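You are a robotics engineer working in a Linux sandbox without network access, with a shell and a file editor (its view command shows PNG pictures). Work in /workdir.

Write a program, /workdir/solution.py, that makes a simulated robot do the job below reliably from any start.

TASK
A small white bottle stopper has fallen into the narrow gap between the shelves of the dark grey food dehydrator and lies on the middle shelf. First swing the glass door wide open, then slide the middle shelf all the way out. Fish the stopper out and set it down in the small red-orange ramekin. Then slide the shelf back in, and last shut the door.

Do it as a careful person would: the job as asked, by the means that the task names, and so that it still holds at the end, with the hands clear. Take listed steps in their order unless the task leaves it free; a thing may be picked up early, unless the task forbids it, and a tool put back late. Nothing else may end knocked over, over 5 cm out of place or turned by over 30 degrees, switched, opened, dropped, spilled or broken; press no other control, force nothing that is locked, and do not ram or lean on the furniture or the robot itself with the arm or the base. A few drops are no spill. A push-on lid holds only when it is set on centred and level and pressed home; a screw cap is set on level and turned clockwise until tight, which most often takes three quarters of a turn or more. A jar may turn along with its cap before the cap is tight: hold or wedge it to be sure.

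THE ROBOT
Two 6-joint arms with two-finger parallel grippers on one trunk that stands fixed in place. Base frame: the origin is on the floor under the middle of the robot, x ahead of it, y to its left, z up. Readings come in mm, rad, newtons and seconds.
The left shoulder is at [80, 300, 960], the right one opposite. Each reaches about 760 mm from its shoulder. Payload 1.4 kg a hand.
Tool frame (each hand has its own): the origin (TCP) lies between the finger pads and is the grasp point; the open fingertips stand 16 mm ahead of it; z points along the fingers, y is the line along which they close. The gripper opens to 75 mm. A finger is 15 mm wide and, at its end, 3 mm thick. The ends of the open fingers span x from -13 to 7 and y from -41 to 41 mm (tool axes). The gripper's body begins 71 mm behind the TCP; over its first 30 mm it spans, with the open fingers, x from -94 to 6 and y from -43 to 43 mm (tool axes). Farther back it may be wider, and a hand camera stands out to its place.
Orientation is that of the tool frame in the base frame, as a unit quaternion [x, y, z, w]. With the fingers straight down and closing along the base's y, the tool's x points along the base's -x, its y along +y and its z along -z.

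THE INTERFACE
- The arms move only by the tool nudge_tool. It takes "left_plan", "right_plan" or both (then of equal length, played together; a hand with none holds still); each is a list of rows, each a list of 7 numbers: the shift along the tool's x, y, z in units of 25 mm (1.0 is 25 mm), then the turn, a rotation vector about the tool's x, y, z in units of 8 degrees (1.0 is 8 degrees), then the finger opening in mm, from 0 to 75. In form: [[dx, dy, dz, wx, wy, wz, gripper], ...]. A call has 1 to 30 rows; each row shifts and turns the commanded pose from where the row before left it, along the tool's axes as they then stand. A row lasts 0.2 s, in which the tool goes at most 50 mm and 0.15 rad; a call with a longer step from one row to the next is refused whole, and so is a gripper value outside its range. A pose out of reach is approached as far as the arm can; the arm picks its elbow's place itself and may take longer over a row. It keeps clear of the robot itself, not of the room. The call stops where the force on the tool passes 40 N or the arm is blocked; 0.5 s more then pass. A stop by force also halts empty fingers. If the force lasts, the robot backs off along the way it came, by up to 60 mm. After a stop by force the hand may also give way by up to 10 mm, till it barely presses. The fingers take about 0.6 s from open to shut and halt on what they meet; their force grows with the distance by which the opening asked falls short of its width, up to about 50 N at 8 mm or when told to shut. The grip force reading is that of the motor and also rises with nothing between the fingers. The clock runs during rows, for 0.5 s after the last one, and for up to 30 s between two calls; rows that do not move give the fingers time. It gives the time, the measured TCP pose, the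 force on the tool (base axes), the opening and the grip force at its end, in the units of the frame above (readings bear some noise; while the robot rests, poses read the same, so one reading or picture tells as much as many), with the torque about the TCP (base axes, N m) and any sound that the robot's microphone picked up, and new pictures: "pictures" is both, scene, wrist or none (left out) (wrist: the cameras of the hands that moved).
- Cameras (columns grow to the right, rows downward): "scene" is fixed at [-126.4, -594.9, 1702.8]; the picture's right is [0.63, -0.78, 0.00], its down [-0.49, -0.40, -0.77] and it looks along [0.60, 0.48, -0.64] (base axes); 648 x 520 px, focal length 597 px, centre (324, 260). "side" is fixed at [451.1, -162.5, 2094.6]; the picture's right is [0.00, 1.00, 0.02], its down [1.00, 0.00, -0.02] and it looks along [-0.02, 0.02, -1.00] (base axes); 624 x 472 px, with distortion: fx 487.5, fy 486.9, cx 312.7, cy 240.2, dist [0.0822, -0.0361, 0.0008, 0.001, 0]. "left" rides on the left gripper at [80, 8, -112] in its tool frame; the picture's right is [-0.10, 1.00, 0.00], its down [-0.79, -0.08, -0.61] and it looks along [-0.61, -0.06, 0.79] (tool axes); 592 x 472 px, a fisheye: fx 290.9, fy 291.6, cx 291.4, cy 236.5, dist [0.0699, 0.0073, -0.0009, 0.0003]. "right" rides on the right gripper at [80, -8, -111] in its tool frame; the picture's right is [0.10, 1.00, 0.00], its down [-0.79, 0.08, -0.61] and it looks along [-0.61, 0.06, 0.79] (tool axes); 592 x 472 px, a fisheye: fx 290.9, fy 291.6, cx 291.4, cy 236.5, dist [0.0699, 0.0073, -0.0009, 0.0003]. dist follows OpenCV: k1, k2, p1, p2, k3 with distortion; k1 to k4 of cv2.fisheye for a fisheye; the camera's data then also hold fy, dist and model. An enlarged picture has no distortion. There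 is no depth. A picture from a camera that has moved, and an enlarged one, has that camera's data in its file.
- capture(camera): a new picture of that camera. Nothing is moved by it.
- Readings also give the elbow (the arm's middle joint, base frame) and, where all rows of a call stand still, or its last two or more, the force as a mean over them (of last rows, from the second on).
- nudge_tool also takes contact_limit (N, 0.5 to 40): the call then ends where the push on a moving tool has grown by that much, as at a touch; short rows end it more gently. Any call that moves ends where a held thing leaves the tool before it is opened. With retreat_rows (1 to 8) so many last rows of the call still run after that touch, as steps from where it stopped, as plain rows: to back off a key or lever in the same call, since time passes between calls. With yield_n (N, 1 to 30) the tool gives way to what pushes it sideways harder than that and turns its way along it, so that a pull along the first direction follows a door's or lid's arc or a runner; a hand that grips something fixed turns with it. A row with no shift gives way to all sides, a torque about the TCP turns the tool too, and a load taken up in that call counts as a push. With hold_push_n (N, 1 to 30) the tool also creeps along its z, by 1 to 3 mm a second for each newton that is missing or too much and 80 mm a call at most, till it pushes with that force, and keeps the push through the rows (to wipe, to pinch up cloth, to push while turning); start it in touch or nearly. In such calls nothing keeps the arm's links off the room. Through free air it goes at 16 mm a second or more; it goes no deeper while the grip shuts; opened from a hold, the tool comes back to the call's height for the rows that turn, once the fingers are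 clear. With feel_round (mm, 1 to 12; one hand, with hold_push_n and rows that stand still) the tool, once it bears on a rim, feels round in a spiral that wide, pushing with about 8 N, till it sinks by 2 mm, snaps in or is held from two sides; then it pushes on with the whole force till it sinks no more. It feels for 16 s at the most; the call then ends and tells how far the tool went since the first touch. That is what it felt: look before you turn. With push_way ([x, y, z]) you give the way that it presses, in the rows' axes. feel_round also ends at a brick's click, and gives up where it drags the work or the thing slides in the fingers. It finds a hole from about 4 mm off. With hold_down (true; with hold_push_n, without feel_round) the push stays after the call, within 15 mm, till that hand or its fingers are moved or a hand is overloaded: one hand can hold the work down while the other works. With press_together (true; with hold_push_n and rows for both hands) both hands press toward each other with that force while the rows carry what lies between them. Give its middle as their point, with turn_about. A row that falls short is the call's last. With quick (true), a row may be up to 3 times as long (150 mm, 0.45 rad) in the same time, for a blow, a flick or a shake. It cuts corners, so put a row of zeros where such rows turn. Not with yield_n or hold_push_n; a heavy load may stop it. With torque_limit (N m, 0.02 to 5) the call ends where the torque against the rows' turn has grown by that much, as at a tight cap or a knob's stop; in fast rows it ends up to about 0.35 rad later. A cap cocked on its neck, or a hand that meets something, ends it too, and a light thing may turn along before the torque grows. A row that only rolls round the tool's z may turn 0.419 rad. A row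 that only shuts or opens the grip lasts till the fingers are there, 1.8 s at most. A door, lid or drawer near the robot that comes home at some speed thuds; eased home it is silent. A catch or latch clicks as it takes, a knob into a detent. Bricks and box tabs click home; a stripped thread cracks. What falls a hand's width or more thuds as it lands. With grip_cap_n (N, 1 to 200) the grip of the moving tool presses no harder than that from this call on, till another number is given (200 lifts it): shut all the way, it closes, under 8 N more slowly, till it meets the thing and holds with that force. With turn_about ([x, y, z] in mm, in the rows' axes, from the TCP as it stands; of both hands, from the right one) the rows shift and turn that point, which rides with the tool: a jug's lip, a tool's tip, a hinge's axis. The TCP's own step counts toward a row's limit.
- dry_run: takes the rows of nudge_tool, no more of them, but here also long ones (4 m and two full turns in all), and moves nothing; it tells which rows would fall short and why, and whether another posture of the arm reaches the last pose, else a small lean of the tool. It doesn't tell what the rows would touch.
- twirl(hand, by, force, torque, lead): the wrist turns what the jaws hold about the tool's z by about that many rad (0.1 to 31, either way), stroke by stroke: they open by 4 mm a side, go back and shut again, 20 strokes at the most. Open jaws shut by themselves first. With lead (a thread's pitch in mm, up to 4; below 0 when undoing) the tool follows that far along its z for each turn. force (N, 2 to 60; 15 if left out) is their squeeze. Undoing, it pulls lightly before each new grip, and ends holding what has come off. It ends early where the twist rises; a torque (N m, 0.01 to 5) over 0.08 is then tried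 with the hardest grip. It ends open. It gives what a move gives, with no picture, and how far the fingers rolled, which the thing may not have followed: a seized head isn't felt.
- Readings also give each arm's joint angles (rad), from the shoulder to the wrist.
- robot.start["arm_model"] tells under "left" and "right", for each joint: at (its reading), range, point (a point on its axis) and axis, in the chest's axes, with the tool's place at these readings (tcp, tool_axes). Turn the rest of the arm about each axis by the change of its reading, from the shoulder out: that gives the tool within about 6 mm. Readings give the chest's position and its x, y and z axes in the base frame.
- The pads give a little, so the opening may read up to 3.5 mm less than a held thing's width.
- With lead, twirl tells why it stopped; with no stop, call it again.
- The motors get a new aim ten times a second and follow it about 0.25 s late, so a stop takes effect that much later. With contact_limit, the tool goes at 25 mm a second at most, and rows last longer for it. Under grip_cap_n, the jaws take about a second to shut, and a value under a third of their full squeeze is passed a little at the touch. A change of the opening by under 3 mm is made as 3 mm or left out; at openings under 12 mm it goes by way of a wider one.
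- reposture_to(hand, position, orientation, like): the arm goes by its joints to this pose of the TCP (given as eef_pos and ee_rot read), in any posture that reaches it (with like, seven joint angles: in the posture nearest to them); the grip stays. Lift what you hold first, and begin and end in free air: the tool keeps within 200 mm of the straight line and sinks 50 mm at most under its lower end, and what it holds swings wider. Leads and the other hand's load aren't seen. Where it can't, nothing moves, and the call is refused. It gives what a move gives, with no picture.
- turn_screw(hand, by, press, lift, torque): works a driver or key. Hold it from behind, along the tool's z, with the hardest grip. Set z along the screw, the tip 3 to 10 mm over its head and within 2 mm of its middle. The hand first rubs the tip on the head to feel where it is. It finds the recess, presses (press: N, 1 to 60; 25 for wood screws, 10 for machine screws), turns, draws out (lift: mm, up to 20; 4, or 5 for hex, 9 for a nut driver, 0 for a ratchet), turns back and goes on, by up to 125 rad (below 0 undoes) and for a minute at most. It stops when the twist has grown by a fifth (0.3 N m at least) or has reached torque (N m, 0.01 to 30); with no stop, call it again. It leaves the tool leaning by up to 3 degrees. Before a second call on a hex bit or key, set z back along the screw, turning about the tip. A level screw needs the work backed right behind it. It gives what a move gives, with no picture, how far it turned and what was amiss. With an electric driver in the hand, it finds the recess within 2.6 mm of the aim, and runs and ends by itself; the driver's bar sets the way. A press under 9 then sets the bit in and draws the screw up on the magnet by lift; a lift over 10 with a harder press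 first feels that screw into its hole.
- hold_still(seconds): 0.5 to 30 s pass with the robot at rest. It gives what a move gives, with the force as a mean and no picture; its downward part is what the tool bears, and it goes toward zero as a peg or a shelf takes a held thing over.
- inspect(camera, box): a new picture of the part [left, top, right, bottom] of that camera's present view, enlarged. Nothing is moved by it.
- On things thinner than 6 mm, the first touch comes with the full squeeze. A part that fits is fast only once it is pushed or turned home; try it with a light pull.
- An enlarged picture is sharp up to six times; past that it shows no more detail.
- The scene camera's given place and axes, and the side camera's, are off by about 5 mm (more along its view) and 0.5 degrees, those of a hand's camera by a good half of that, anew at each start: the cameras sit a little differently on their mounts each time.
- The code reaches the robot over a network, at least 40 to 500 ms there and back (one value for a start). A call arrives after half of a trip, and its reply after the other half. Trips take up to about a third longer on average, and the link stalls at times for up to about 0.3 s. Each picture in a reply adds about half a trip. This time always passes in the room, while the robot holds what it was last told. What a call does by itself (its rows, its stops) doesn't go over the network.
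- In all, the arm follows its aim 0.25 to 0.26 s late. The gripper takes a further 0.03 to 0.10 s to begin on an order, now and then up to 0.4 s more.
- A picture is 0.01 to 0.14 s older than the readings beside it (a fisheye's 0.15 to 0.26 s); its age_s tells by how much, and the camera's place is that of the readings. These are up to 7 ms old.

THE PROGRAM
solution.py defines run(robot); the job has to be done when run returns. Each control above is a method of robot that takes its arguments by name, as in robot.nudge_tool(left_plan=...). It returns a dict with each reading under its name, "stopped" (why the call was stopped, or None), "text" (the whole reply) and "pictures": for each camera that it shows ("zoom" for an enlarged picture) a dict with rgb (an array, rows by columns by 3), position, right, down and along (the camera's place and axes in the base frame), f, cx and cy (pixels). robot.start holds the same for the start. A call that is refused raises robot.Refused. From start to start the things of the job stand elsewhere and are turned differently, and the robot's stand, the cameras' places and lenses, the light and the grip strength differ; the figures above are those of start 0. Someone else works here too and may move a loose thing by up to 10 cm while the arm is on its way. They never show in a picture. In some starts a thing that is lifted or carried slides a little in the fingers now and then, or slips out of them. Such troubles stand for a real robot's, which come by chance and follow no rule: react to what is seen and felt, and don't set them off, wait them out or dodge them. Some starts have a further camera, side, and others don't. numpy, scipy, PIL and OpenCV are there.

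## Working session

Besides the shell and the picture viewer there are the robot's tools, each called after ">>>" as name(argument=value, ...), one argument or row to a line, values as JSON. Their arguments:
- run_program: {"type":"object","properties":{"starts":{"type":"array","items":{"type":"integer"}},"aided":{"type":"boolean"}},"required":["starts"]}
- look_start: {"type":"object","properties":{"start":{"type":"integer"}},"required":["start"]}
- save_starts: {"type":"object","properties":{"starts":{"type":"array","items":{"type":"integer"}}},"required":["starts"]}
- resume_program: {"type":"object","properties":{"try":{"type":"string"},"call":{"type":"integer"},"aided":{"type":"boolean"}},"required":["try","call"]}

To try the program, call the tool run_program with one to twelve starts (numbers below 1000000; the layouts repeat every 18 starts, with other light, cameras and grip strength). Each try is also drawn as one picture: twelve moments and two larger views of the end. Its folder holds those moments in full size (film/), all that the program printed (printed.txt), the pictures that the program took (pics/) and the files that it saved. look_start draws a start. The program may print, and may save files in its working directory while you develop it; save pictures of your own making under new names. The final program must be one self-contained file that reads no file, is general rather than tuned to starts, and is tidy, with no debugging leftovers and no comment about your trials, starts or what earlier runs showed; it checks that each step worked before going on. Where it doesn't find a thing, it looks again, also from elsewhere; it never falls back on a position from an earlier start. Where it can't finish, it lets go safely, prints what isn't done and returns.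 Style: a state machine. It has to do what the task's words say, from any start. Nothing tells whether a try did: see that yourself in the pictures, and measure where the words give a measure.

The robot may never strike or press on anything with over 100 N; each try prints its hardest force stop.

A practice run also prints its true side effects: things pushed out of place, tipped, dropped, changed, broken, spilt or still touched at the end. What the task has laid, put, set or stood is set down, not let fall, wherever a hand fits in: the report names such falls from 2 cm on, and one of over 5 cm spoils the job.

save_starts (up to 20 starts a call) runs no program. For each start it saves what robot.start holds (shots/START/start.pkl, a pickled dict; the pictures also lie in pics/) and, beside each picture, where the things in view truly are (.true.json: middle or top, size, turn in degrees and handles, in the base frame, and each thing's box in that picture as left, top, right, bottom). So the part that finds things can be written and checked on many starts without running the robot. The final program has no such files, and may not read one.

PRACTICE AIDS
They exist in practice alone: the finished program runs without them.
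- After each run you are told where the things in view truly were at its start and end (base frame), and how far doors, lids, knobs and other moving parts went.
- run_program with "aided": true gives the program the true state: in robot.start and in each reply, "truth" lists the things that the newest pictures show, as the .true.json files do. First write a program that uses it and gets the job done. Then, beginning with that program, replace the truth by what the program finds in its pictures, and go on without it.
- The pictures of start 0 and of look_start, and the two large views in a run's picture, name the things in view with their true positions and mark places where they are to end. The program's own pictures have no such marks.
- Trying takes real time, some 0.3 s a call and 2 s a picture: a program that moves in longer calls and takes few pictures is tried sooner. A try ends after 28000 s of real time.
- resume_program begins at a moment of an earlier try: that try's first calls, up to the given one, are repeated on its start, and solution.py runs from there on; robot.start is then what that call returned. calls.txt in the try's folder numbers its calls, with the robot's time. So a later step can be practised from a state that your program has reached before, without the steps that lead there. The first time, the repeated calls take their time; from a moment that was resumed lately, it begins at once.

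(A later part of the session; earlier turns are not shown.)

>>> resume_program(
  try="011_start0",
  call=65,
)

```text
start 0: the program ran to its end; ended at 139 s after 43 calls; force stops 0; side effects: bottle stopper is still touched; picture: runs/014_start0/film.png
truly, at the start (base frame, mm): dehydrator door middle [586.0, -24.0, 1034.0], turned to 0.0 degrees (shut 0.0, open 110.0); middle drying tray middle [711.0, -20.0, 1024.0], slid to 0.0 (shut 0.0, open 180.0); bottle stopper middle [647.0, -20.0, 1038.0], turned 90.0 degrees; ramekin middle [761.0, -391.0, 935.0], turned 144.0 degrees; apple ring middle [506.0, -326.0, 928.0], turned -90.0 degrees; apple ring middle [506.0, -254.0, 928.0], turned -90.0 degrees; blue fruit board middle [542.0, -290.0, 919.0], turned -90.0 degrees; apple ring middle [578.0, -326.0, 928.0], turned -90.0 degrees; apple ring middle [578.0, -254.0, 928.0], turned -90.0 degrees; linen chest top drawer middle [607.0, 296.0, 768.0], slid to 0.0 (shut 0.0, open 400.0); bowl cabinet drawer middle [608.0, -221.0, 769.0], slid to 0.0 (shut 0.0, open 400.0); popcorn bowl middle [642.0, 310.0, 960.0], turned -90.0 degrees; smoothie glass middle [480.0, 630.0, 979.0], turned 90.0 degrees; linen chest second drawer middle [607.0, 296.0, 603.0], slid to -0.0 (shut 0.0, open 400.0); strawberry middle [-19.0, -594.0, 934.0], turned 46.0 degrees
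truly, at the end (base frame, mm): dehydrator door middle [445.0, 181.0, 1034.0], turned to 110.0 degrees (shut 0.0, open 110.0); middle drying tray middle [531.0, -20.0, 1024.0], slid to 180.0 (shut 0.0, open 180.0); bottle stopper middle [746.0, -385.0, 994.0], turned 55.0 degrees; ramekin middle [761.0, -391.0, 935.0], turned 144.0 degrees; apple ring middle [578.0, -326.0, 928.0], turned -90.0 degrees; apple ring middle [578.0, -254.0, 928.0], turned -90.0 degrees; blue fruit board middle [542.0, -290.0, 919.0], turned -90.0 degrees; apple ring middle [506.0, -326.0, 928.0], turned -90.0 degrees; apple ring middle [506.0, -254.0, 928.0], turned -90.0 degrees; food dehydrator cord middle [958.0, -165.0, 942.0]; bowl cabinet drawer middle [608.0, -221.0, 769.0], slid to 0.0 (shut 0.0, open 400.0); food dehydrator plug middle [1021.0, -230.0, 1080.0], turned -90.0 degrees; smoothie glass middle [480.0, 630.0, 979.0], turned 90.0 degrees; apple middle [722.0, -726.0, 955.0], turned 75.0 degrees; bottom drying tray middle [711.0, -20.0, 964.0], slid to 0.0 (shut 0.0, open 180.0); top drying tray middle [711.0, -20.0, 1084.0], slid to 0.0 (shut 0.0, open 180.0)
truly, parts that move: dehydrator door turns from 0 (shut) to 110 (open) degrees: 0 at the start, 0 to 110 on the way, 110 at the end; middle drying tray slides from 0 (shut) to 180 (open) mm: 0 at the start, 0 to 180 on the way, 180 at the end; linen chest top drawer slides from 0 (shut) to 400 (open) mm: 0 at the start, 0 to 0 on the way, 0 at the end; bowl cabinet drawer slides from 0 (shut) to 400 (open) mm: 0 at the start, 0 to 0 on the way, 0 at the end; linen chest second drawer slides from 0 (shut) to 400 (open) mm: -0 at the start, -0 to -0 on the way, -0 at the end; dehydrator power key slides from 0 (shut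) to 3 (open) mm: -0 at the start, -0 to -0 on the way, -0 at the end; top drying tray slides from 0 (shut) to 180 (open) mm: 0 at the start, 0 to 0 on the way, 0 at the end; bottom drying tray slides from 0 (shut) to 180 (open) mm: 0 at the start, 0 to 0 on the way, 0 at the end
15 725.0
20 709.375
25 693.75
30 676.5625
35 656.25
right hand would fall short: row 3 (row 3: the arm is stretched; short by 5.0 mm and 0.017 rad; no clear posture reaches the last pose from here; it does with the tool turned by [-0.035, -0.262, 0.0] rad about the base axes)
every row is in reach
30 670 False 662.7 1014.6 28.5 [-0.127, 1.134, 0.0, 0.284, 0.649, 1.578, 0.017] ['right hand out of reach, approached as far as the arm can: row 2 (row 2: the arm is stretched; short by 12.0 mm and 0.017 rad)']
30 685 False 661.0 999.3 30.5 [-0.127, 1.183, 0.0, 0.223, 0.698, 1.578, 0.017] ['right hand out of reach, approached as far as the arm can: row 1 (row 1: the arm is stretched; short by 22.0 mm and 0.035 rad)']
30 700 False 664.9 997.1 29.8 [-0.127, 1.19, 0.0, 0.227, 0.675, 1.58, 0.016] ['right hand out of reach, approached as far as the arm can: row 1 (row 1: the arm is stretched; short by 20.0 mm and 0.0 rad)']
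25 700 False 665.4 997.0 29.7 [-0.127, 1.197, 0.0, 0.215, 0.677, 1.58, 0.016] ['right hand out of reach, approached as far as the arm can: row 1 (row 1: the arm is stretched; short by 17.0 mm and 0.035 rad)']
25 715 False 666.4 995.7 29.6 [-0.126, 1.192, 0.0, 0.234, 0.661, 1.58, 0.014] ['right hand out of reach, approached as far as the arm can: row 1 (row 1: the arm is stretched; short by 24.0 mm and 0.035 rad)']
20 715 False 668.8 981.1 30.3 [-0.129, 1.241, 0.0, 0.185, 0.675, 1.58, 0.012] ['right hand out of reach, approached as far as the arm can: row 1 (row 1: the arm is stretched; short by 18.0 mm and 0.052 rad)']
20 730 False 674.3 1006.1 26.5 [-0.129, 1.213, 0.0, 0.188, 0.632, 1.58, 0.01] ['right hand out of reach, approached as far as the arm can: row 1 (row 1: the arm is stretched; short by 19.0 mm and 0.052 rad)']
```

```bash
cd /workdir; ls dev; cat dev/mk.sh; cat dev/p1_vision.py
```

```text
base.py
bundle.py
clear.py
dbg.py
e1.py
e2.py
e3.py
e4.py
e5.py
e6.py
fit.py
kin.py
mk.sh
mont.py
ov.py
p1_vision.py
p2_dryer.py
p4_hand.py
pic.py
replay.py
shots.py
zlog.py
#!/bin/sh
# mk.sh [main file]: development build
cd /workdir; cat dev/p[1-4]_*.py ${1:-dev/p5_job.py} dev/zlog.py > solution.py; python3 -m py_compile solution.py
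import itertools
from dataclasses import dataclass

import cv2
import numpy as np
from scipy.ndimage import gaussian_filter1d
from scipy.spatial import cKDTree
from scipy.spatial.transform import Rotation

UP = np.array([0.0, 0.0, 1.0])

# ------------------------------------------------------------------ geometry


def vec(*numbers):
    return np.array(numbers, float)


def unit(v):
    return v / np.linalg.norm(v)


def turn(degrees):
    """The rotation matrix of a rotation vector in degrees."""
    return Rotation.from_rotvec(degrees, degrees=True).as_matrix()


def yawed(degrees):
    return turn(UP * degrees)


def tool_axes(heading, pitch, roll=0.0):
    """The tool pointing `heading` degrees left of ahead and `pitch` degrees below level."""
    return yawed(heading) @ turn(vec(0, 90 + pitch, 0)) @ yawed(roll)


@dataclass
class Pose:
    origin: np.ndarray
    axes: np.ndarray

    def place(self, points):
        """Points of this frame in the outer one."""
        return points @ self.axes.T + self.origin

    def local(self, points):
        """Points of the outer frame in this one."""
        return (points - self.origin) @ self.axes

    def shifted(self, shift):
        return Pose(self.origin + shift, self.axes)

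    def backed(self, distance):
        """The tool drawn back along its fingers."""
        return self.shifted(-distance * self.axes[:, 2])

    def __matmul__(self, inner):
        return Pose(self.place(inner.origin), self.axes @ inner.axes)


# ------------------------------------------------------------------ cameras


def project(pic, points):
    """The pixels at which a picture shows points of the base frame."""
    d = np.asarray(points, float) - pic["position"]
    x, y, z = d @ pic["right"], d @ pic["down"], d @ pic["along"]
    if pic.get("model") == "fisheye":
        r = np.maximum(np.hypot(x, y), 1e-9)
        angle = np.arctan2(r, z)
        scale = angle * np.polyval([*pic["dist"][::-1], 1], np.minimum(angle, 1.6) ** 2) / r
        u, v = x * scale, y * scale
    else:
        u, v = x / np.maximum(z, 1), y / np.maximum(z, 1)
        if pic.get("model"):
            k1, k2, p1, p2, k3 = pic["dist"]
            r2 = np.minimum(u * u + v * v, 1.5)
            scale = 1 + r2 * (k1 + r2 * (k2 + r2 * k3))
            u, v = (u * scale + 2 * p1 * u * v + p2 * (r2 + 2 * u * u),
                    v * scale + 2 * p2 * u * v + p1 * (r2 + 2 * v * v))
    return np.stack([pic["f"] * u + pic["cx"], pic.get("fy", pic["f"]) * v + pic["cy"]], -1)


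def sight_line(pic, pixel):
    """The direction in the base frame in which a pixel looks."""
    point = ((np.array(pixel, float) - [pic["cx"], pic["cy"]])
             / [pic["f"], pic.get("fy", pic["f"])]).reshape(1, 1, 2)
    if pic.get("model") == "fisheye":
        point = cv2.fisheye.undistortPoints(point, np.eye(3), np.array(pic["dist"]))
    elif pic.get("model"):
        point = cv2.undistortPoints(point, np.eye(3), np.array(pic["dist"]))
    u, v = point.ravel()
    return unit(u * pic["right"] + v * pic["down"] + pic["along"])


def sample(image, pixels):
    """An image's values at an array of pixels; NaN outside of it."""
    flat = np.clip(pixels.reshape(len(pixels), -1, 2), -9, 9999).astype(np.float32)
    values = cv2.remap(image, flat[..., 0], flat[..., 1], cv2.INTER_LINEAR,
                       borderMode=cv2.BORDER_CONSTANT, borderValue=np.nan)
    return values.reshape(pixels.shape[:-1])


def brightness(pic):
    return np.where(pic.get("hidden", False), np.nan, pic["rgb"].mean(2) + 8).astype(np.float32)


# ------------------------------------------------------------------ fitting edge models
# An edge model is an array of short pieces. Each piece has three points: its two ends and
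# a point on its brighter side, which is the first end again where either side may be.


def edge(a, b, bright=(0, 0, 0), piece=25.0):
    a, b = np.array(a, float), np.array(b, float)
    points = np.linspace(a, b, max(1, round(np.linalg.norm(b - a) / piece)) + 1)
    return np.stack([points[:-1], points[1:], points[:-1] + bright], 1)


def rod_edges(a, b, radius, eye, bright=1):
    """The two flanks of a round rod as seen from `eye`."""
    side = unit(np.cross(b - a, a - eye))
    return [edge(a + s * radius, b + s * radius, -s * bright) for s in (side, -side)]


def box_edges(low, high, radius, eye, dark=1):
    """The outline of a box with rounded edges as seen from `eye`."""
    inner = np.array([low, high], float) + [[radius], [-radius]]
    pieces = []
    for axis in range(3):
        others = [k for k in range(3) if k != axis]
        for ends in itertools.product((0, 1), repeat=2):
            a, b = inner.copy()
            a[others] = b[others] = inner[ends, others]
            side = unit(np.cross(b - a, a - eye))
            for s in (side, -side):
                if (s[others] * (2 * np.array(ends) - 1) >= 0).all():
                    pieces.append(edge(a + s * radius, b + s * radius, s * dark))
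    return np.concatenate(pieces)


@dataclass
class Fit:
    x: np.ndarray        # the fitted parameters
    sigma: np.ndarray    # how well the picture fixes each of them
    support: np.ndarray  # for each piece, from 0 to 1: how clearly an edge lies under it
    seen: np.ndarray     # for each piece: whether it is in view

    @property
    def quality(self):
        return self.support.sum() / max(self.seen.sum(), 8)


def edges_across(image, ends, normal, polarity, offsets, faint):
    """For each piece, where along its normal an image has edges, and how clear they are."""
    step = offsets[1] - offsets[0]
    along = ends[:, None, 0] + (ends[:, 1] - ends[:, 0])[:, None] * np.linspace(.05, .95, 10)[:, None]
    strips = sample(image, along[:, :, None] + normal[:, None, None] * offsets[:, None])
    slope = gaussian_filter1d(strips, 1 / step, axis=2, order=1, truncate=2.5) * 2.5 / step
    mean = slope.mean(1)
    seen = np.isfinite(mean) & (np.linalg.norm(ends[:, 1] - ends[:, 0], axis=1) > 2.5)[:, None]
    mean = np.where(seen, np.where(polarity[:, None] == 0, abs(mean), mean * polarity[:, None]), 0)
    peak = np.zeros_like(seen)
    peak[:, 1:-1] = ((mean[:, 1:-1] > np.maximum(mean[:, :-2], 0)) & (mean[:, 1:-1] >= mean[:, 2:])
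                     & seen[:, :-2] & seen[:, 2:])
    unrest = (slope ** 2).mean(1) + (faint * strips.mean(1)) ** 2
    clarity = np.where(peak, mean ** 2 / unrest, 0)
    best = np.argsort(-clarity, 1)[:, :max(4, int(offsets[-1] / 3))]
    return offsets[best], np.take_along_axis(clarity, best, 1), seen


def align_once(views, x, home, spread, search, faint):
    """One round of `align`: the model is taken as linear around x and searched by `search`."""
    strips, slopes = [], []
    for pic, image, model in views:
        pixels = project(pic, model(x))
        run = pixels[:, 1] - pixels[:, 0]
        normal = np.c_[run[:, 1], -run[:, 0]] / (np.linalg.norm(run, axis=1)[:, None] + 1e-9)
        polarity = np.sign(np.round(((pixels[:, 2] - pixels[:, 0]) * normal).sum(1), 4))
        strips.append((image, pixels[:, :2], normal, polarity))
        moved = [(project(pic, model(x + d / 100)) - pixels)[:, :2].mean(1) for d in np.diag(spread)]
        slopes.append(100 * (np.array(moved) * normal).sum(2).T)
    jacobian = np.concatenate(slopes)
    reach = np.clip(2.5 * search * np.percentile(np.linalg.norm(jacobian, axis=1), 80), 6, 90)
    offsets = np.arange(-reach - 3, reach + 3, 0.25)
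    place, clarity, seen = map(np.concatenate,
                               zip(*[edges_across(*s, offsets, faint) for s in strips]))
    piece, home = np.arange(len(jacobian)), (home - x) / spread

    def cells(guesses):
        index = np.rint((guesses @ jacobian.T - offsets[0]) * 4)
        return np.clip(index, 0, len(offsets) - 1).astype(int)

    def best_first(guesses):
        merit = pull[piece, cells(guesses)].sum(1) - 0.25 * ((guesses - home) ** 2).sum(1)
        return guesses[np.argsort(-merit)]

    guesses = np.random.default_rng(0).normal(size=(1000 * len(x), len(x))) * 1.2 * search
    guesses[0] = 0
    for keep, width in zip((300, 300, 150, 80, 40), np.geomspace(max(reach / 10, 1.5), 1, 5)):
        pulls = clarity[:, None] * np.exp(-0.5 * ((offsets[:, None] - place[:, None]) / width) ** 2)
        pull, nearest = pulls.max(2), np.take_along_axis(place, pulls.argmax(2), 1)
        guesses = best_first(guesses)[:keep]
        for _ in range(3):
            cell = cells(guesses)
            weight = pull[piece, cell] / width ** 2
            stiffness = (weight[:, None] * jacobian.T) @ jacobian + 0.5 * np.eye(len(x))
            load = (weight * nearest[piece, cell]) @ jacobian + 0.5 * home
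            guesses = np.linalg.solve(stiffness, load[..., None])[..., 0]
    best = best_first(guesses)[0]
    support = pull[piece, cells(best)]
    stiffness = (support * jacobian.T) @ jacobian + 0.5 * np.eye(len(x))
    return Fit(x + best * spread, np.sqrt(np.diag(np.linalg.inv(stiffness))) * spread,
               support, seen[piece, cells(best)])


def align(make_views, home, spread, start=None, searches=(1, 0.3, 0.05), faint=0.03):
    """Find the parameters, within about `spread` of `home`, at which models lie on edges.

    make_views(x) lists (picture, image, model) with the edges that show at about x;
    model(x) gives their pieces in the base frame.
    """
    home, spread = np.array(home, float), np.array(spread, float)
    x = home if start is None else start
    for search in searches:
        fit = align_once(make_views(x), x, home, spread, search, faint)
        x = fit.x
    return fit
```

```bash
cd /workdir; cat dev/p2_dryer.py; cat dev/p4_hand.py
```

```text
# ------------------------------------------------------------------ the dehydrator
# Its frame has the origin on the counter under the door's hinge, x into the cabinet, y to
# the left and z up. Sizes are in mm.

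COUNTER_HEIGHT = 914.0                            # the standard one, as a first guess
WALLS = vec((6.5, -298, 8), (306, 1.6, 230))      # boxes are given by two opposite corners
HEAD = vec((7.5, -297, 230), (306, 1, 286))
MOUTH = vec((6.5, -285.6, 22), (6.5, -10, 230))
GLASS = vec((-2.5, -295, 13.5), (3, 0, 228))
TAB = vec((9, -176.5, 108), (13, -119.5, 128))    # the middle shelf's pull tab
RAIL = vec((16.5, -276, 109.8), (16.5, -20, 113.6))  # the face of that shelf's front rail
BAR = vec(-31, -268, 120)                         # the middle of the door's handle
SHELF_PITCH = 60.0
SHELF_TRAVEL = 180.0
DOOR_TRAVEL = 110.0                               # degrees


def swung(points, angle):
    """Where points of the shut door lie when it stands open by `angle` degrees."""
    return points @ yawed(angle)


def cabinet_edges(eye):
    head, walls = box_edges(*HEAD, 6, eye, dark=0), box_edges(*WALLS, 1, eye)
    pieces = [head[head[:, :2, 2].max(1) > HEAD[0, 2] + 7],
              walls[walls[:, :2, 2].min(1) < WALLS[1, 2] - 3]]
    if eye[0] < -abs(eye[2] - HEAD[0, 2]) / 2:
        (x, right, floor), (_, left, roof) = MOUTH
        pieces += [edge([x, y, floor + 5], [x, y, roof - 5], [0, out, 0])
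                   for y, out in ((left, 1), (right, -1))]
    return np.concatenate(pieces)


def shelf_edges(eye, level=0):
    """The tab and the front rail of the lower (-1), middle (0) or upper (1) shelf."""
    tab, ((x, right, low), (_, left, high)) = np.array([TAB, RAIL]) + level * SHELF_PITCH * UP
    spans = (right, tab[0, 1] - 6), (left, tab[1, 1] + 6)
    return np.concatenate([box_edges(*tab, 1, eye, dark=0),
                           *(edge([x, a, z], [x, b, z], inward * UP)
                             for a, b in spans for z, inward in ((low, 1), (high, -1)))])


def door_edges(eye, angle):
    """The outline of the glass and of its bar, as points of the shut door."""
    eye = swung(eye, -angle)
    pieces = rod_edges(BAR - 30 * UP, BAR + 30 * UP, 5, eye, bright=int(angle < 20))
    if angle > 5:
        glass = box_edges(*GLASS, 0.5, eye)
        pieces.append(glass[glass[:, :2, 1].min(1) < -10])
    return np.concatenate(pieces)


def fixed_edges(eye):
    """The edges that show from `eye` and belong neither to the door nor to the middle shelf."""
    pieces = [cabinet_edges(eye)]
    if eye[0] < 0 and eye[2] < 1.5 * HEAD[1, 2]:
        pieces += [shelf_edges(eye, level) for level in (-1, 1)]
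    return np.concatenate(pieces)


def dryer_guesses(pics):
    """Places ahead of the robot where a box of the cabinet's size would be dark and plain."""
    grid = np.array(list(itertools.product(range(380, 840, 20), range(-260, 400, 20))), float)
    box = np.stack(np.meshgrid(*np.linspace(WALLS[0], HEAD[1], 7).T), -1).reshape(-1, 3)
    skin = box[((box == WALLS[0]) | (box == HEAD[1])).any(1)]
    origins = np.c_[grid, np.full(len(grid), COUNTER_HEIGHT)]
    merit = np.zeros(len(grid))
    for pic in pics:
        light = np.log(brightness(pic))
        smooth = cv2.GaussianBlur(light, (0, 0), 2)
        grain = cv2.GaussianBlur(abs(light - smooth), (0, 0), 3)
        red, _, blue = np.log(cv2.GaussianBlur(pic["rgb"], (0, 0), 2).astype(np.float32) + 20).T
        tint = abs(red - blue - np.percentile(red - blue, 15)).T
        plain = np.exp(-(grain / 0.1) ** 2 - (tint / 0.15) ** 2) * (smooth < np.percentile(smooth, 80))
        values = sample(plain.astype(np.float32), project(pic, origins[:, None] + skin))
        merit += np.nan_to_num(values, nan=0.4).mean(1)
    guesses = []
    for origin in origins[np.argsort(-merit)]:
        if all(np.linalg.norm(origin - other) > 55 for other in guesses):
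            guesses.append(origin)
        if len(guesses) == 8:
            return guesses


def fit_dryer(pics, guess, spread):
    """The dehydrator's x, y, z and yaw near a guess, from pictures of the fixed cameras."""
    images = [brightness(pic) for pic in pics]

    def frame(x):
        return Pose(x[:3], yawed(x[3]))

    def views(x):
        for k, (pic, image) in enumerate(zip(pics, images)):
            eye = frame(x).local(pic["position"])
            pieces = np.concatenate([fixed_edges(eye), door_edges(eye, 0)])
            yield pic, image, lambda x, p=pieces, k=k: frame(x).place(p) + x[4 + 3 * k:7 + 3 * k]

    mounts = np.zeros(3 * len(pics))
    return align(views, [*guess, *mounts], [*spread, *mounts + 7], searches=(1, 0.5, 0.2, 0.05))


def find_dryer(pics):
    """The dehydrator's frame from pictures of the fixed cameras, or None."""
    fits = [fit_dryer(pics, [*origin, 0], (35, 35, 8, 5)) for origin in dryer_guesses(pics)]
    x, y, _, yaw = max(fits, key=lambda fit: fit.support.sum()).x[:4]
    fit = fit_dryer(pics, (x, y, COUNTER_HEIGHT, yaw), (15, 15, 5, 2))
    return Pose(fit.x[:3], yawed(fit.x[3])) if fit.quality > 0.35 else None


def fit_hand(pic, dryer, home, spread):
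    """Fit a hand camera's picture of the dehydrator.

    The parameters are the hand's shift (3) and turn (3) from where it is thought to be, the
    door's angle and how far the middle shelf is out.
    """
    image, tcp = brightness(pic), pic["tool"].origin

    def views(x):
        eye = dryer.local(tcp + x[:3] + turn(x[3:6]) @ (pic["position"] - tcp))
        parts = fixed_edges(eye), door_edges(eye, x[6]), shelf_edges(eye + [x[7], 0, 0])

        def model(x):
            pieces = np.concatenate([parts[0], swung(parts[1], x[6]), parts[2] - [x[7], 0, 0]])
            return (dryer.place(pieces) - tcp - x[:3]) @ turn(x[3:6]) + tcp

        return [(pic, image, model)]

    return align(views, home, spread, searches=(1, 0.5, 0.2, 0.05))


# ------------------------------------------------------------------ the hands

WIDE = 75.0    # the gripper's full opening
TIP = 16.0     # how far the fingertips stand ahead of the TCP


def camera_shift(pic, tool, opening):
    """How far a hand's camera sits off its given place, in tool axes, from the fingers in view."""
    pieces = []
    for side in (-1, 1):
        y = side * opening / 2
        pieces += [edge([-8.5, y, 13], [-38.8, y, -29], [0, -side, 0], 8),
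                   edge([7, y + side * 4.2, 5], [7, y + side * 8, -15], [0, side, 0], 3.5),
                   edge([7, y + side * 11.8, -23], [7, y + side * 21.3, -46], [0, side, 0], 3.5)]
    views = [(pic, brightness(pic), lambda x: tool.place(np.concatenate(pieces) - x))]
    fit = align(lambda x: views, np.zeros(3), np.full(3, 3))
    return fit.x if fit.quality > 0.5 else None


def hand_mask(pic, tool, opening):
    """The pixels of a hand camera's picture that the hand itself covers."""
    finger = vec((3, -1, 18), (-11, -1, 18), (3, 5, 18), (8, 22, -44), (8, 29, -62),
                 (8, -1, -70), (-94, -1, -50), (-94, 29, -70))
    body = vec(*itertools.product((-94, 9), (-45, 45), (-62, -110)))
    mask = np.zeros(pic["rgb"].shape[:2], np.uint8)
    for part in (body, *((finger + [0, opening / 2, 0]) * [1, side, 1] for side in (-1, 1))):
        points = np.linspace(part[:, None], part[None], 5).reshape(-1, 3)
        cv2.fillConvexPoly(mask, cv2.convexHull(np.int32(project(pic, tool.place(points)))), 1)
    return mask > 0


def rows_between(start, end, opening, step):
    """The rows that take a tool in a straight line from one pose to another."""
    shift = end.origin - start.origin
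    twist = Rotation.from_matrix(start.axes.T @ end.axes).as_rotvec(degrees=True)
    count = int(max(np.linalg.norm(shift) / step, np.linalg.norm(twist) / 7)) + 1
    return [np.r_[shift @ start.axes @ turn(twist * k / count) / count / 25,
                  twist / count / 8, opening].tolist() for k in range(count)]


class Hand:
    """One arm. Its poses are what the motors read, corrected by what its camera has shown."""

    def __init__(self, robot, side):
        self.robot, self.side, self.reply = robot, side, robot.start
        self.aim, self.asked_opening = self.reading, WIDE
        self.offset, self.skew, self.mount = np.zeros(3), np.eye(3), np.zeros(3)

    def read(self, name):
        return self.reply[f"{self.side}_{name}"]

    @property
    def reading(self):
        return Pose(vec(*self.read("eef_pos")), Rotation.from_quat(self.read("ee_rot")).as_matrix())

    @property
    def pose(self):
        return Pose(self.reading.origin + self.offset, self.skew @ self.reading.axes)

    @property
    def opening(self):
        return self.read("opening")

    @property
    def lag(self):
        """From where the tool is to where it is told to be; about a mm for each newton it pushes."""
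        return self.aim.origin - self.reading.origin

    def correct(self, shift, twist):
        self.offset, self.skew = self.offset + shift, turn(twist) @ self.skew

    def steer(self, aims, step=30.0, opening=None, **options):
        """Command poses in the motors' terms; False where a stop ended it."""
        if opening is not None:
            self.asked_opening = opening
        rows = [row for a, b in zip([self.aim, *aims], aims)
                for row in rows_between(a, b, self.asked_opening, step)]
        self.aim = aims[-1]
        for first in range(0, len(rows), 30):
            plan = {f"{self.side}_plan": rows[first:first + 30]}
            self.reply = self.robot.nudge_tool(**plan, **options)
            if self.reply["stopped"] or "out of reach" in self.reply["text"]:
                self.aim = self.reading
                return False
        return True

    def move(self, *poses, **options):
        return self.steer([Pose(p.origin - self.offset, self.skew.T @ p.axes) for p in poses], **options)

    def shift(self, shift, **options):
        return self.steer([self.aim.shifted(shift)], **options)

    def grip(self, opening, **options):
        self.steer([self.aim], opening=opening, **options)
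        return self.opening

    def settle(self, pose, within=2.0):
        """Make up for the soft joints until the tool is at the pose's place."""
        for _ in range(6):
            miss = pose.origin - self.pose.origin
            if np.linalg.norm(miss) < within or np.linalg.norm(self.lag + miss) > 25:
                break
            self.shift(miss, step=8)
        return np.linalg.norm(pose.origin - self.pose.origin) < 2 * within

    def calibrate(self):
        pic = self.robot.capture(camera=self.side)["pictures"][self.side]
        mount = camera_shift(pic, self.reading, self.opening)
        if mount is not None:
            self.mount = mount
        return mount is not None

    def picture(self):
        """A picture of the hand's camera, with that camera's corrected place."""
        self.reply = self.robot.hold_still(seconds=0.5)
        pic, tool = dict(self.robot.capture(camera=self.side)["pictures"][self.side]), self.pose
        pic["position"] = tool.place(self.reading.local(vec(*pic["position"])) + self.mount)
        for axis in ("right", "down", "along"):
            pic[axis] = self.skew @ pic[axis]
        return dict(pic, tool=tool, hidden=hand_mask(pic, tool, self.opening))
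```

```bash
cd /workdir; cat dev/e5.py; cat dev/zlog.py; cat dev/dbg.py; cat dev/ov.py; cat dev/clear.py; cat dev/shots.py; cat dev/mont.py
```

```text
def run(robot):
    R, L = Hand(robot, 'right'), Hand(robot, 'left')
    R.calibrate(); L.calibrate()
    D = find_dryer([p for c, p in robot.start['pictures'].items() if c in ('scene', 'side')])
    at = lambda p, *a: D @ Pose(vec(*p), tool_axes(*a))
    door = lambda th, out, r, z, *a: at(swung(vec(-out, -r, z), th), *a)
    def look(h, dr, sh, wide=1):
        f = fit_hand(h.picture(), D, [0] * 6 + [dr[0], sh[0]], [12 * wide] * 3 + [3 * wide] * 3 + [dr[1], sh[1]])
        h.correct(f.x[:3], f.x[3:6]); _log('    bias', h.offset, Rotation.from_matrix(h.skew).as_rotvec(degrees=True)); return f.x[6:]
    up = lambda h: Pose(vec(*h.pose.origin[:2], D.origin[2] + 120), tool_axes(0, 80))
    L.move(up(L), Pose(vec(220, 540, 1150), tool_axes(50, 50)))
    R.move(up(R), door(0, 150, 255, 125, 0, 25), opening=44)
    look(R, (0, .1), (0, .1), 1.3)
    R.move(door(0, 90, 268, 112, 0, 25))
    look(R, (0, .1), (0, .1), .4)
    g = door(0, 35, 268, 112, 0, 25)
    R.move(g, step=12); R.settle(g, 3)
    R.grip(0)
    R.move(*[door(t, 31, 268, 112, 0, 25).shifted([-4, 0, 0]) for t in np.linspace(0, 42, 22)[1:]])
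    R.grip(30)
    R.shift(D.axes @ [-45, 0, 0], step=12)
    R.move(door(40, 45, 350, 125, 5, 35), door(40, 0, 365, 130, 10, 35), door(40, -85, 360, 140, 25, 35), opening=0)
    th = look(R, (40, 4), (0, .1), .6)[0]
    R.move(door(th, -85, 250, 140, 45, 22))
    R.move(*[door(t, -23, 250, 140, np.interp(t, [50, 110], [52, 62]), 22) for t in np.linspace(th, 112, 25)])
    R.move(door(95, -50, 250, 140, 55, 25), at((-170, -170, 150), 40, 30), opening=52)
    look(R, (108, 4), (0, .1), .6)
    tab = at(TAB, 20, 0, 90)
    R.move(tab.backed(130).shifted([0,0,20]), tab.backed(70))
    look(R, (110, .1), (0, .1))
    R.move(tab.backed(40))
    look(R, (110, .1), (0, .1), .3)
    R.move(tab, step=10); R.settle(tab, 3)
    R.grip(0)
    for d in (90, 80, 12, 8): R.shift(D.axes @ [-d, 0, 0], step=10)
    R.shift(D.axes @ [8, 0, 0], step=10)
    R.grip(52)
    R.move(R.pose.backed(40), step=12)
    look(R, (110, .1), (180, 5), .6)
    R.move(at((-215, -165, 205), 25, 0, 90), at((-170, -185, 200), 35, 35), opening=40)
    look(R, (110, 2), (180, 3))
    s = at((60 - 180, -148, 112 + 18), 35, 35)
    G = s.shifted(-s.axes @ [-2, 0, 9])
    R.move(G.backed(40))
    look(R, (110, .1), (180, 1), .3)
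    R.move(G, step=10); R.settle(G, 1.5)
    look(R, (110, .1), (180, 1), .2)
    R.settle(G, 1.5)
    robot.inspect(camera='right', box=[220, 170, 380, 300])
    R.grip(0, grip_cap_n=20)
    R.picture()
    R.shift(50 * UP, step=10)
    R.picture()
    robot.inspect(camera='right', box=[220, 170, 380, 300])
    k = vec(*_T['ramekin']['centre']); k[2] = D.origin[2]
    hd = np.degrees(np.arctan2(k[1] + 300, k[0] - 80))
    K = lambda back, z, *a: Pose(k + yawed(hd) @ [-back, 0, z], tool_axes(hd, *a))
    R.move(at((-130, -380, 170), 10, 35), K(150, 130, 35))
    R.picture()
    R.move(K(70, 95, 25))
    R.picture()
    R.move(K(12, 85, 15), step=15)
    R.picture()
    R.settle(K(12, 85, 15))
    R.picture()
    R.move(K(12, 85, 15, 40), step=15)
    R.picture()


# ======== development logging
import pickle as _pk, time as _tm
np.set_printoptions(precision=1, suppress=True, linewidth=220)
_T = {}
_N = [0]
def _note(r):
    t = r.get('truth')
    for q in (t if isinstance(t, list) else (t or {}).get('things', [])): _T[q['name']] = q
def _tr():
    return [_T.get(k, {}).get(v) for k, v in (('dehydrator door', 'now'), ('middle drying tray', 'now'), ('bottle stopper', 'centre'), ('bottle stopper', 'tilt'), ('ramekin', 'centre'))] if _T else ''
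_LOG = open('log.txt', 'w')
def _log(*a): print(*a, file=_LOG, flush=True)
class _Robot:
    def __init__(s, r): s._r = r; s.start = r.start; s.Refused = r.Refused; _note(r.start)
    def __getattr__(s, n):
        def call(**k):
            r = getattr(s._r, n)(**k); _N[0] += 1; _note(r)
            if n == 'nudge_tool':
                h = 'left' if 'left_plan' in k else 'right'
                extra = [l for l in r['text'].split('\n') if not l.startswith(('stops so far', 'time', 'left_', 'right_', 'chest', 'right joints', 'left joints', 'truth'))]
                _log(_N[0], h[0], len(k[h + '_plan']), 't', r['time'], r[h + '_eef_pos'], 'F', r[h + '_contact_force'], 'g', r[h + '_opening'], r[h + '_grip_force'], _tr(), extra or '')
            elif n != 'hold_still': _log(_N[0], n, k, _tr())
            return r
        return call
def _spy(name, show):
    f = globals()[name]
    def g(*a, **k):
        t = _tm.time(); out = f(*a, **k)
        _log('   ', name, show(out), '%.1fs' % (_tm.time() - t))
        def plain(v):
            if isinstance(v, Pose): return ('Pose', v.origin, v.axes)
            if isinstance(v, dict): return {q: plain(w) for q, w in v.items()}
            if isinstance(v, list): return [plain(w) for w in v]
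            return v
        _pk.dump((plain(list(a)), plain(k), dict(_T)), open('%03d_%s.pkl' % (_N[0], name), 'wb'))
        return out
    globals()[name] = g
def _showfit(f): return None if f is None else (f.x, 'q %.2f' % f.quality, 'sd', f.sigma)
for _n in ('fit_hand', 'find_stopper', 'find_ramekin', 'camera_shift', 'find_dryer', 'held_stopper', 'find_fallen'):
    if _n in globals(): _spy(_n, lambda o: _showfit(o) if isinstance(o, Fit) else o.origin if isinstance(o, Pose) else o)
_steer = Hand.steer
def _steer2(self, *a, **k):
    ok = _steer(self, *a, **k); _log('      at', self.pose.origin, 'lag', self.lag, '' if ok else 'STOP'); return ok
Hand.steer = _steer2
_run = run
def run(robot): _run(_Robot(robot))
import sys,glob,json,pickle,time; sys.path.insert(0,'/workdir/dev')
exec(''.join(open(f).read() for f in sorted(glob.glob('/workdir/dev/p[0-9]_*.py'))))
from pic import load,gamma,save,tile
from shots import start,truth,allstarts
np.set_printoptions(precision=1,suppress=True,linewidth=200)
def draw(pic, segs, f=None, g=0.7, k=1, off=0, im=None):
    if im is None:
        im = (255 * (pic['rgb'] / 255.) ** g).astype(np.uint8)
        if k != 1: im = cv2.resize(im, None, fx=k, fy=k, interpolation=cv2.INTER_CUBIC)
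    uv = (project(pic, segs[:,:2]) + .5) * k - .5
    for i, (a, b) in enumerate(uv):
        if not np.isfinite([a, b]).all() or abs(np.array([a, b])).max() > 5000: continue
        col = (0, 255, 255) if f is None else ((0, 255, 0) if f.support[i+off] > .35 else (255, 0, 0) if f.seen[i+off] else (0, 0, 255))
        a, b = a + (b - a) * .25, a + (b - a) * .75
        cv2.line(im, tuple(np.rint(a * 16).astype(int)), tuple(np.rint(b * 16).astype(int)), col, 1, cv2.LINE_AA, 4)
    return im
def label(im,t):
    im=np.ascontiguousarray(im); cv2.putText(im,str(t),(4,14),0,.5,(255,255,0),1); return im
def unplain(v):
    if isinstance(v,tuple) and len(v)==3 and isinstance(v[0],str) and v[0]=='Pose': return Pose(v[1],v[2])
    if isinstance(v,dict): return {q:unplain(w) for q,w in v.items()}
    if isinstance(v,list): return [unplain(w) for w in v]
    return v
def loadcall(f):
    a,k,T=pickle.load(open(f,'rb')); return unplain(a),unplain(k),T
LAST={}
_ao=align_once
def align_once(views,*a):
    LAST['views']=list(views); return _ao(LAST['views'],*a)
def overlay(f,k=1.5,g=.55,view=0):
    pic,image,model=LAST['views'][view]
    im=(255*(pic['rgb']/255.)**g).astype(np.uint8)
    if 'hidden' in pic: im[pic['hidden']]=im[pic['hidden']]*[1,.7,1]
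    im=cv2.resize(im,None,fx=k,fy=k,interpolation=cv2.INTER_CUBIC)
    im=draw(pic,model(f.x),f,k=k,im=im)
    return np.ascontiguousarray(im[::-1,::-1]) if 'tool' in pic else im
exec(open('/workdir/dev/dbg.py').read())
ims=[]
for fn in sys.argv[3:]:
    a,k,T=loadcall(fn); f=globals()[fn.split('/')[-1][4:-4]](*a,**k)
    print(fn,f.x,round(f.quality,2))
    ims.append(label(overlay(f,float(sys.argv[2])),fn[5:-4]))
save(tile(ims,int(sys.argv[1])))
import sys; sys.path.insert(0,'/workdir/dev')
from kin import *
def hand_pts(g,side='right'):
    P=[]
    Z=[16,5,-10,-20,-30,-42,-50,-62]; top=[-9,-18,-32,-42,-52,-70,-94,-94]; th=[3,4.5,8,12,17,23,26,27]
    for z in np.arange(16,-63,-4.):
        t=np.interp(-z,-np.array(Z),top); w=np.interp(-z,-np.array(Z),th)
        for x in np.linspace(t,7,max(3,int((7-t)/6))):
            for s in(-1,1):
                P+= [(x,s*g/2,z),(x,s*(g/2+w),z)]
    F=np.array(P);P=[]
    for x in np.linspace(-94,7,12):
        for y in np.linspace(-45,45,11):
            P+=[(x,y,-68),(x,y,-85)]
    for z in np.arange(-90,-215,-10):
        for a in np.arange(0,360,20): P.append((-44+33*np.cos(np.radians(a)),33*np.sin(np.radians(a)),z))
    for x in np.arange(-130,-60,10):
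        for a in np.arange(0,360,20): P.append((x,35*np.sin(np.radians(a)),-170+35*np.cos(np.radians(a))))
    B=np.array(P);P=[]
    y0=-8 if side=='right' else 8
    for x in np.arange(-15,80,8):
        for dy in(-5,5):
            for dz in(-5,5): P.append((x,y0+dy,-119+dz))
    Rc=Rot.from_euler('y',-37.7,degrees=True).as_matrix()
    for a in(-11,0,11):
        for b in(-11,0,11):
            for c in(-11,0,11): P.append(np.array([87,y0,-120.5])+Rc@[a,b,c])
    return F,B,np.array(P)
def box(P,lo,hi):
    d=np.maximum(np.array(lo)-P,P-np.array(hi))
    return np.linalg.norm(np.maximum(d,0),axis=1)+np.minimum(d.max(1),0)
def obstacles(P,th,out):
    D=P@rz(-th)
    o={'glass':box(D,[-3,-296,10],[3,0,230]),
       'handle':np.min([box(D,[-36,-273,75],[-26,-263,165]),box(D,[-36,-273,75],[0,-263,85]),box(D,[-36,-273,155],[0,-263,165])],0),
       'body':box(P,[5,-298,0],[305,2,285]),
       'tray':np.minimum(box(P,[15-out,-285,108],[265-out,-11,112]),box(P,[7-out,-178,108],[15-out,-118,128])),
       'counter':box(P,[-185,-900,-900],[600,900,0]),'board':box(P,[-130,-503,0],[40,-333,18]),
       'bowl':box(P,[-50,77,0],[160,287,91]),'cup':box(P,[-143,466,0],[-71,538,130])}
    if out==0: del o['tray']
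    return o
ARMS={s:Arm(s) for s in('left','right')}
def check(pv,side,p,R,g,th,out=0,q0=None):
    O=np.r_[pv,914.]; A=ARMS[side]
    q,e=A.ik(O+p,R,q0); J=A.fk(q,True)-O
    parts=dict(zip(('finger','body','cam'),[x@R.T+p for x in hand_pts(g,side)]))
    res={}
    for n,P in parts.items():
        for k,d in obstacles(P,th,out).items(): res[n+'-'+k]=d.min()
    L=np.vstack([np.linspace(J[1],J[2],8),np.linspace(J[2],J[3],12),np.linspace(J[3],J[4],4)])
    for k,d in obstacles(L,th,out).items(): res['arm-'+k]=d.min()-38
    return q,e,res
def show(tag,pv,side,p,R,g,th,out=0,lim=30):
    q,e,res=check(pv,side,np.array(p,float),R,g,th,out)
    print(f'{tag:22s}',pv,np.round(q,2).tolist(),'MISS %.0f'%e if e>1 else '',{k:round(v) for k,v in res.items() if v<lim})
def H(th,out=31,r=268,z=120): return rz(-th)@[-out,-r,z]
if __name__=='__main__':
    A=tool_axes
    for pv in (PIV[0],PIV[3],PIV[4]):
        for pi in (15,):
            show('look',pv,'right',H(0)-[110,0,0],A(0,pi),60,0)
            show('grasp',pv,'right',H(0),A(0,pi),50,0)
            for th,hd,pi in((40,0,15),(45,0,15),(45,-5,15),(50,-5,15),(45,0,25)):
                show(f'release {th} {hd} {pi}',pv,'right',H(th),A(hd,pi),32,th,lim=15)
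            show('back',pv,'right',H(45)-[55,0,0],A(0,15),32,45)
            show('round',pv,'right',H(45,35,360),A(5,35),0,45,lim=50)
            show('round',pv,'right',H(45,0,365),A(10,40),0,45,lim=50)
            show('round',pv,'right',H(45,-85,360),A(25,35),0,45,lim=50)
            show('in',pv,'right',H(45,-85,250),A(40,25),0,45,lim=50)
            for th,hd in((55,50),(70,55),(90,60),(110,62),(114,62)):
                show(f'push {th}',pv,'right',H(th,-23,250),A(hd,22),0,th)
import json,pickle,glob,numpy as np
def start(s): return pickle.load(open(f'/workdir/shots/{s}/start.pkl','rb'))
def truth(s):
    T={}
    for f in glob.glob(f'/workdir/shots/{s}/pics/*.true.json'):
        for t in json.load(open(f))['things']: T.setdefault(t['name'],t)
    return T
def allstarts(): return sorted(int(d.split('/')[-1]) for d in glob.glob('/workdir/shots/*'))
import sys
from PIL import Image, ImageDraw
import os
def mont(files,out,cols=3,rot=True,scale=1.0):
    ims=[]
    for f in files:
        im=Image.open(f).convert('RGB')
        if rot and (f.endswith('_right.png') or f.endswith('_left.png')): im=im.rotate(180)
        if scale!=1: im=im.resize((int(im.width*scale),int(im.height*scale)),Image.LANCZOS)
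        ImageDraw.Draw(im).text((3,3),f.replace('runs/','').replace('pics/',''),fill=(255,255,0))
        ims.append(im)
    w=max(i.width for i in ims);h=max(i.height for i in ims)
    cols=min(cols,len(ims))
    W=Image.new('RGB',(w*cols,h*((len(ims)+cols-1)//cols)))
    for i,im in enumerate(ims): W.paste(im,((i%cols)*w,(i//cols)*h))
    W.save(out)
if __name__=='__main__':
    mont(sys.argv[3:],'/tmp/m.png',int(sys.argv[1]),scale=float(sys.argv[2]))
```

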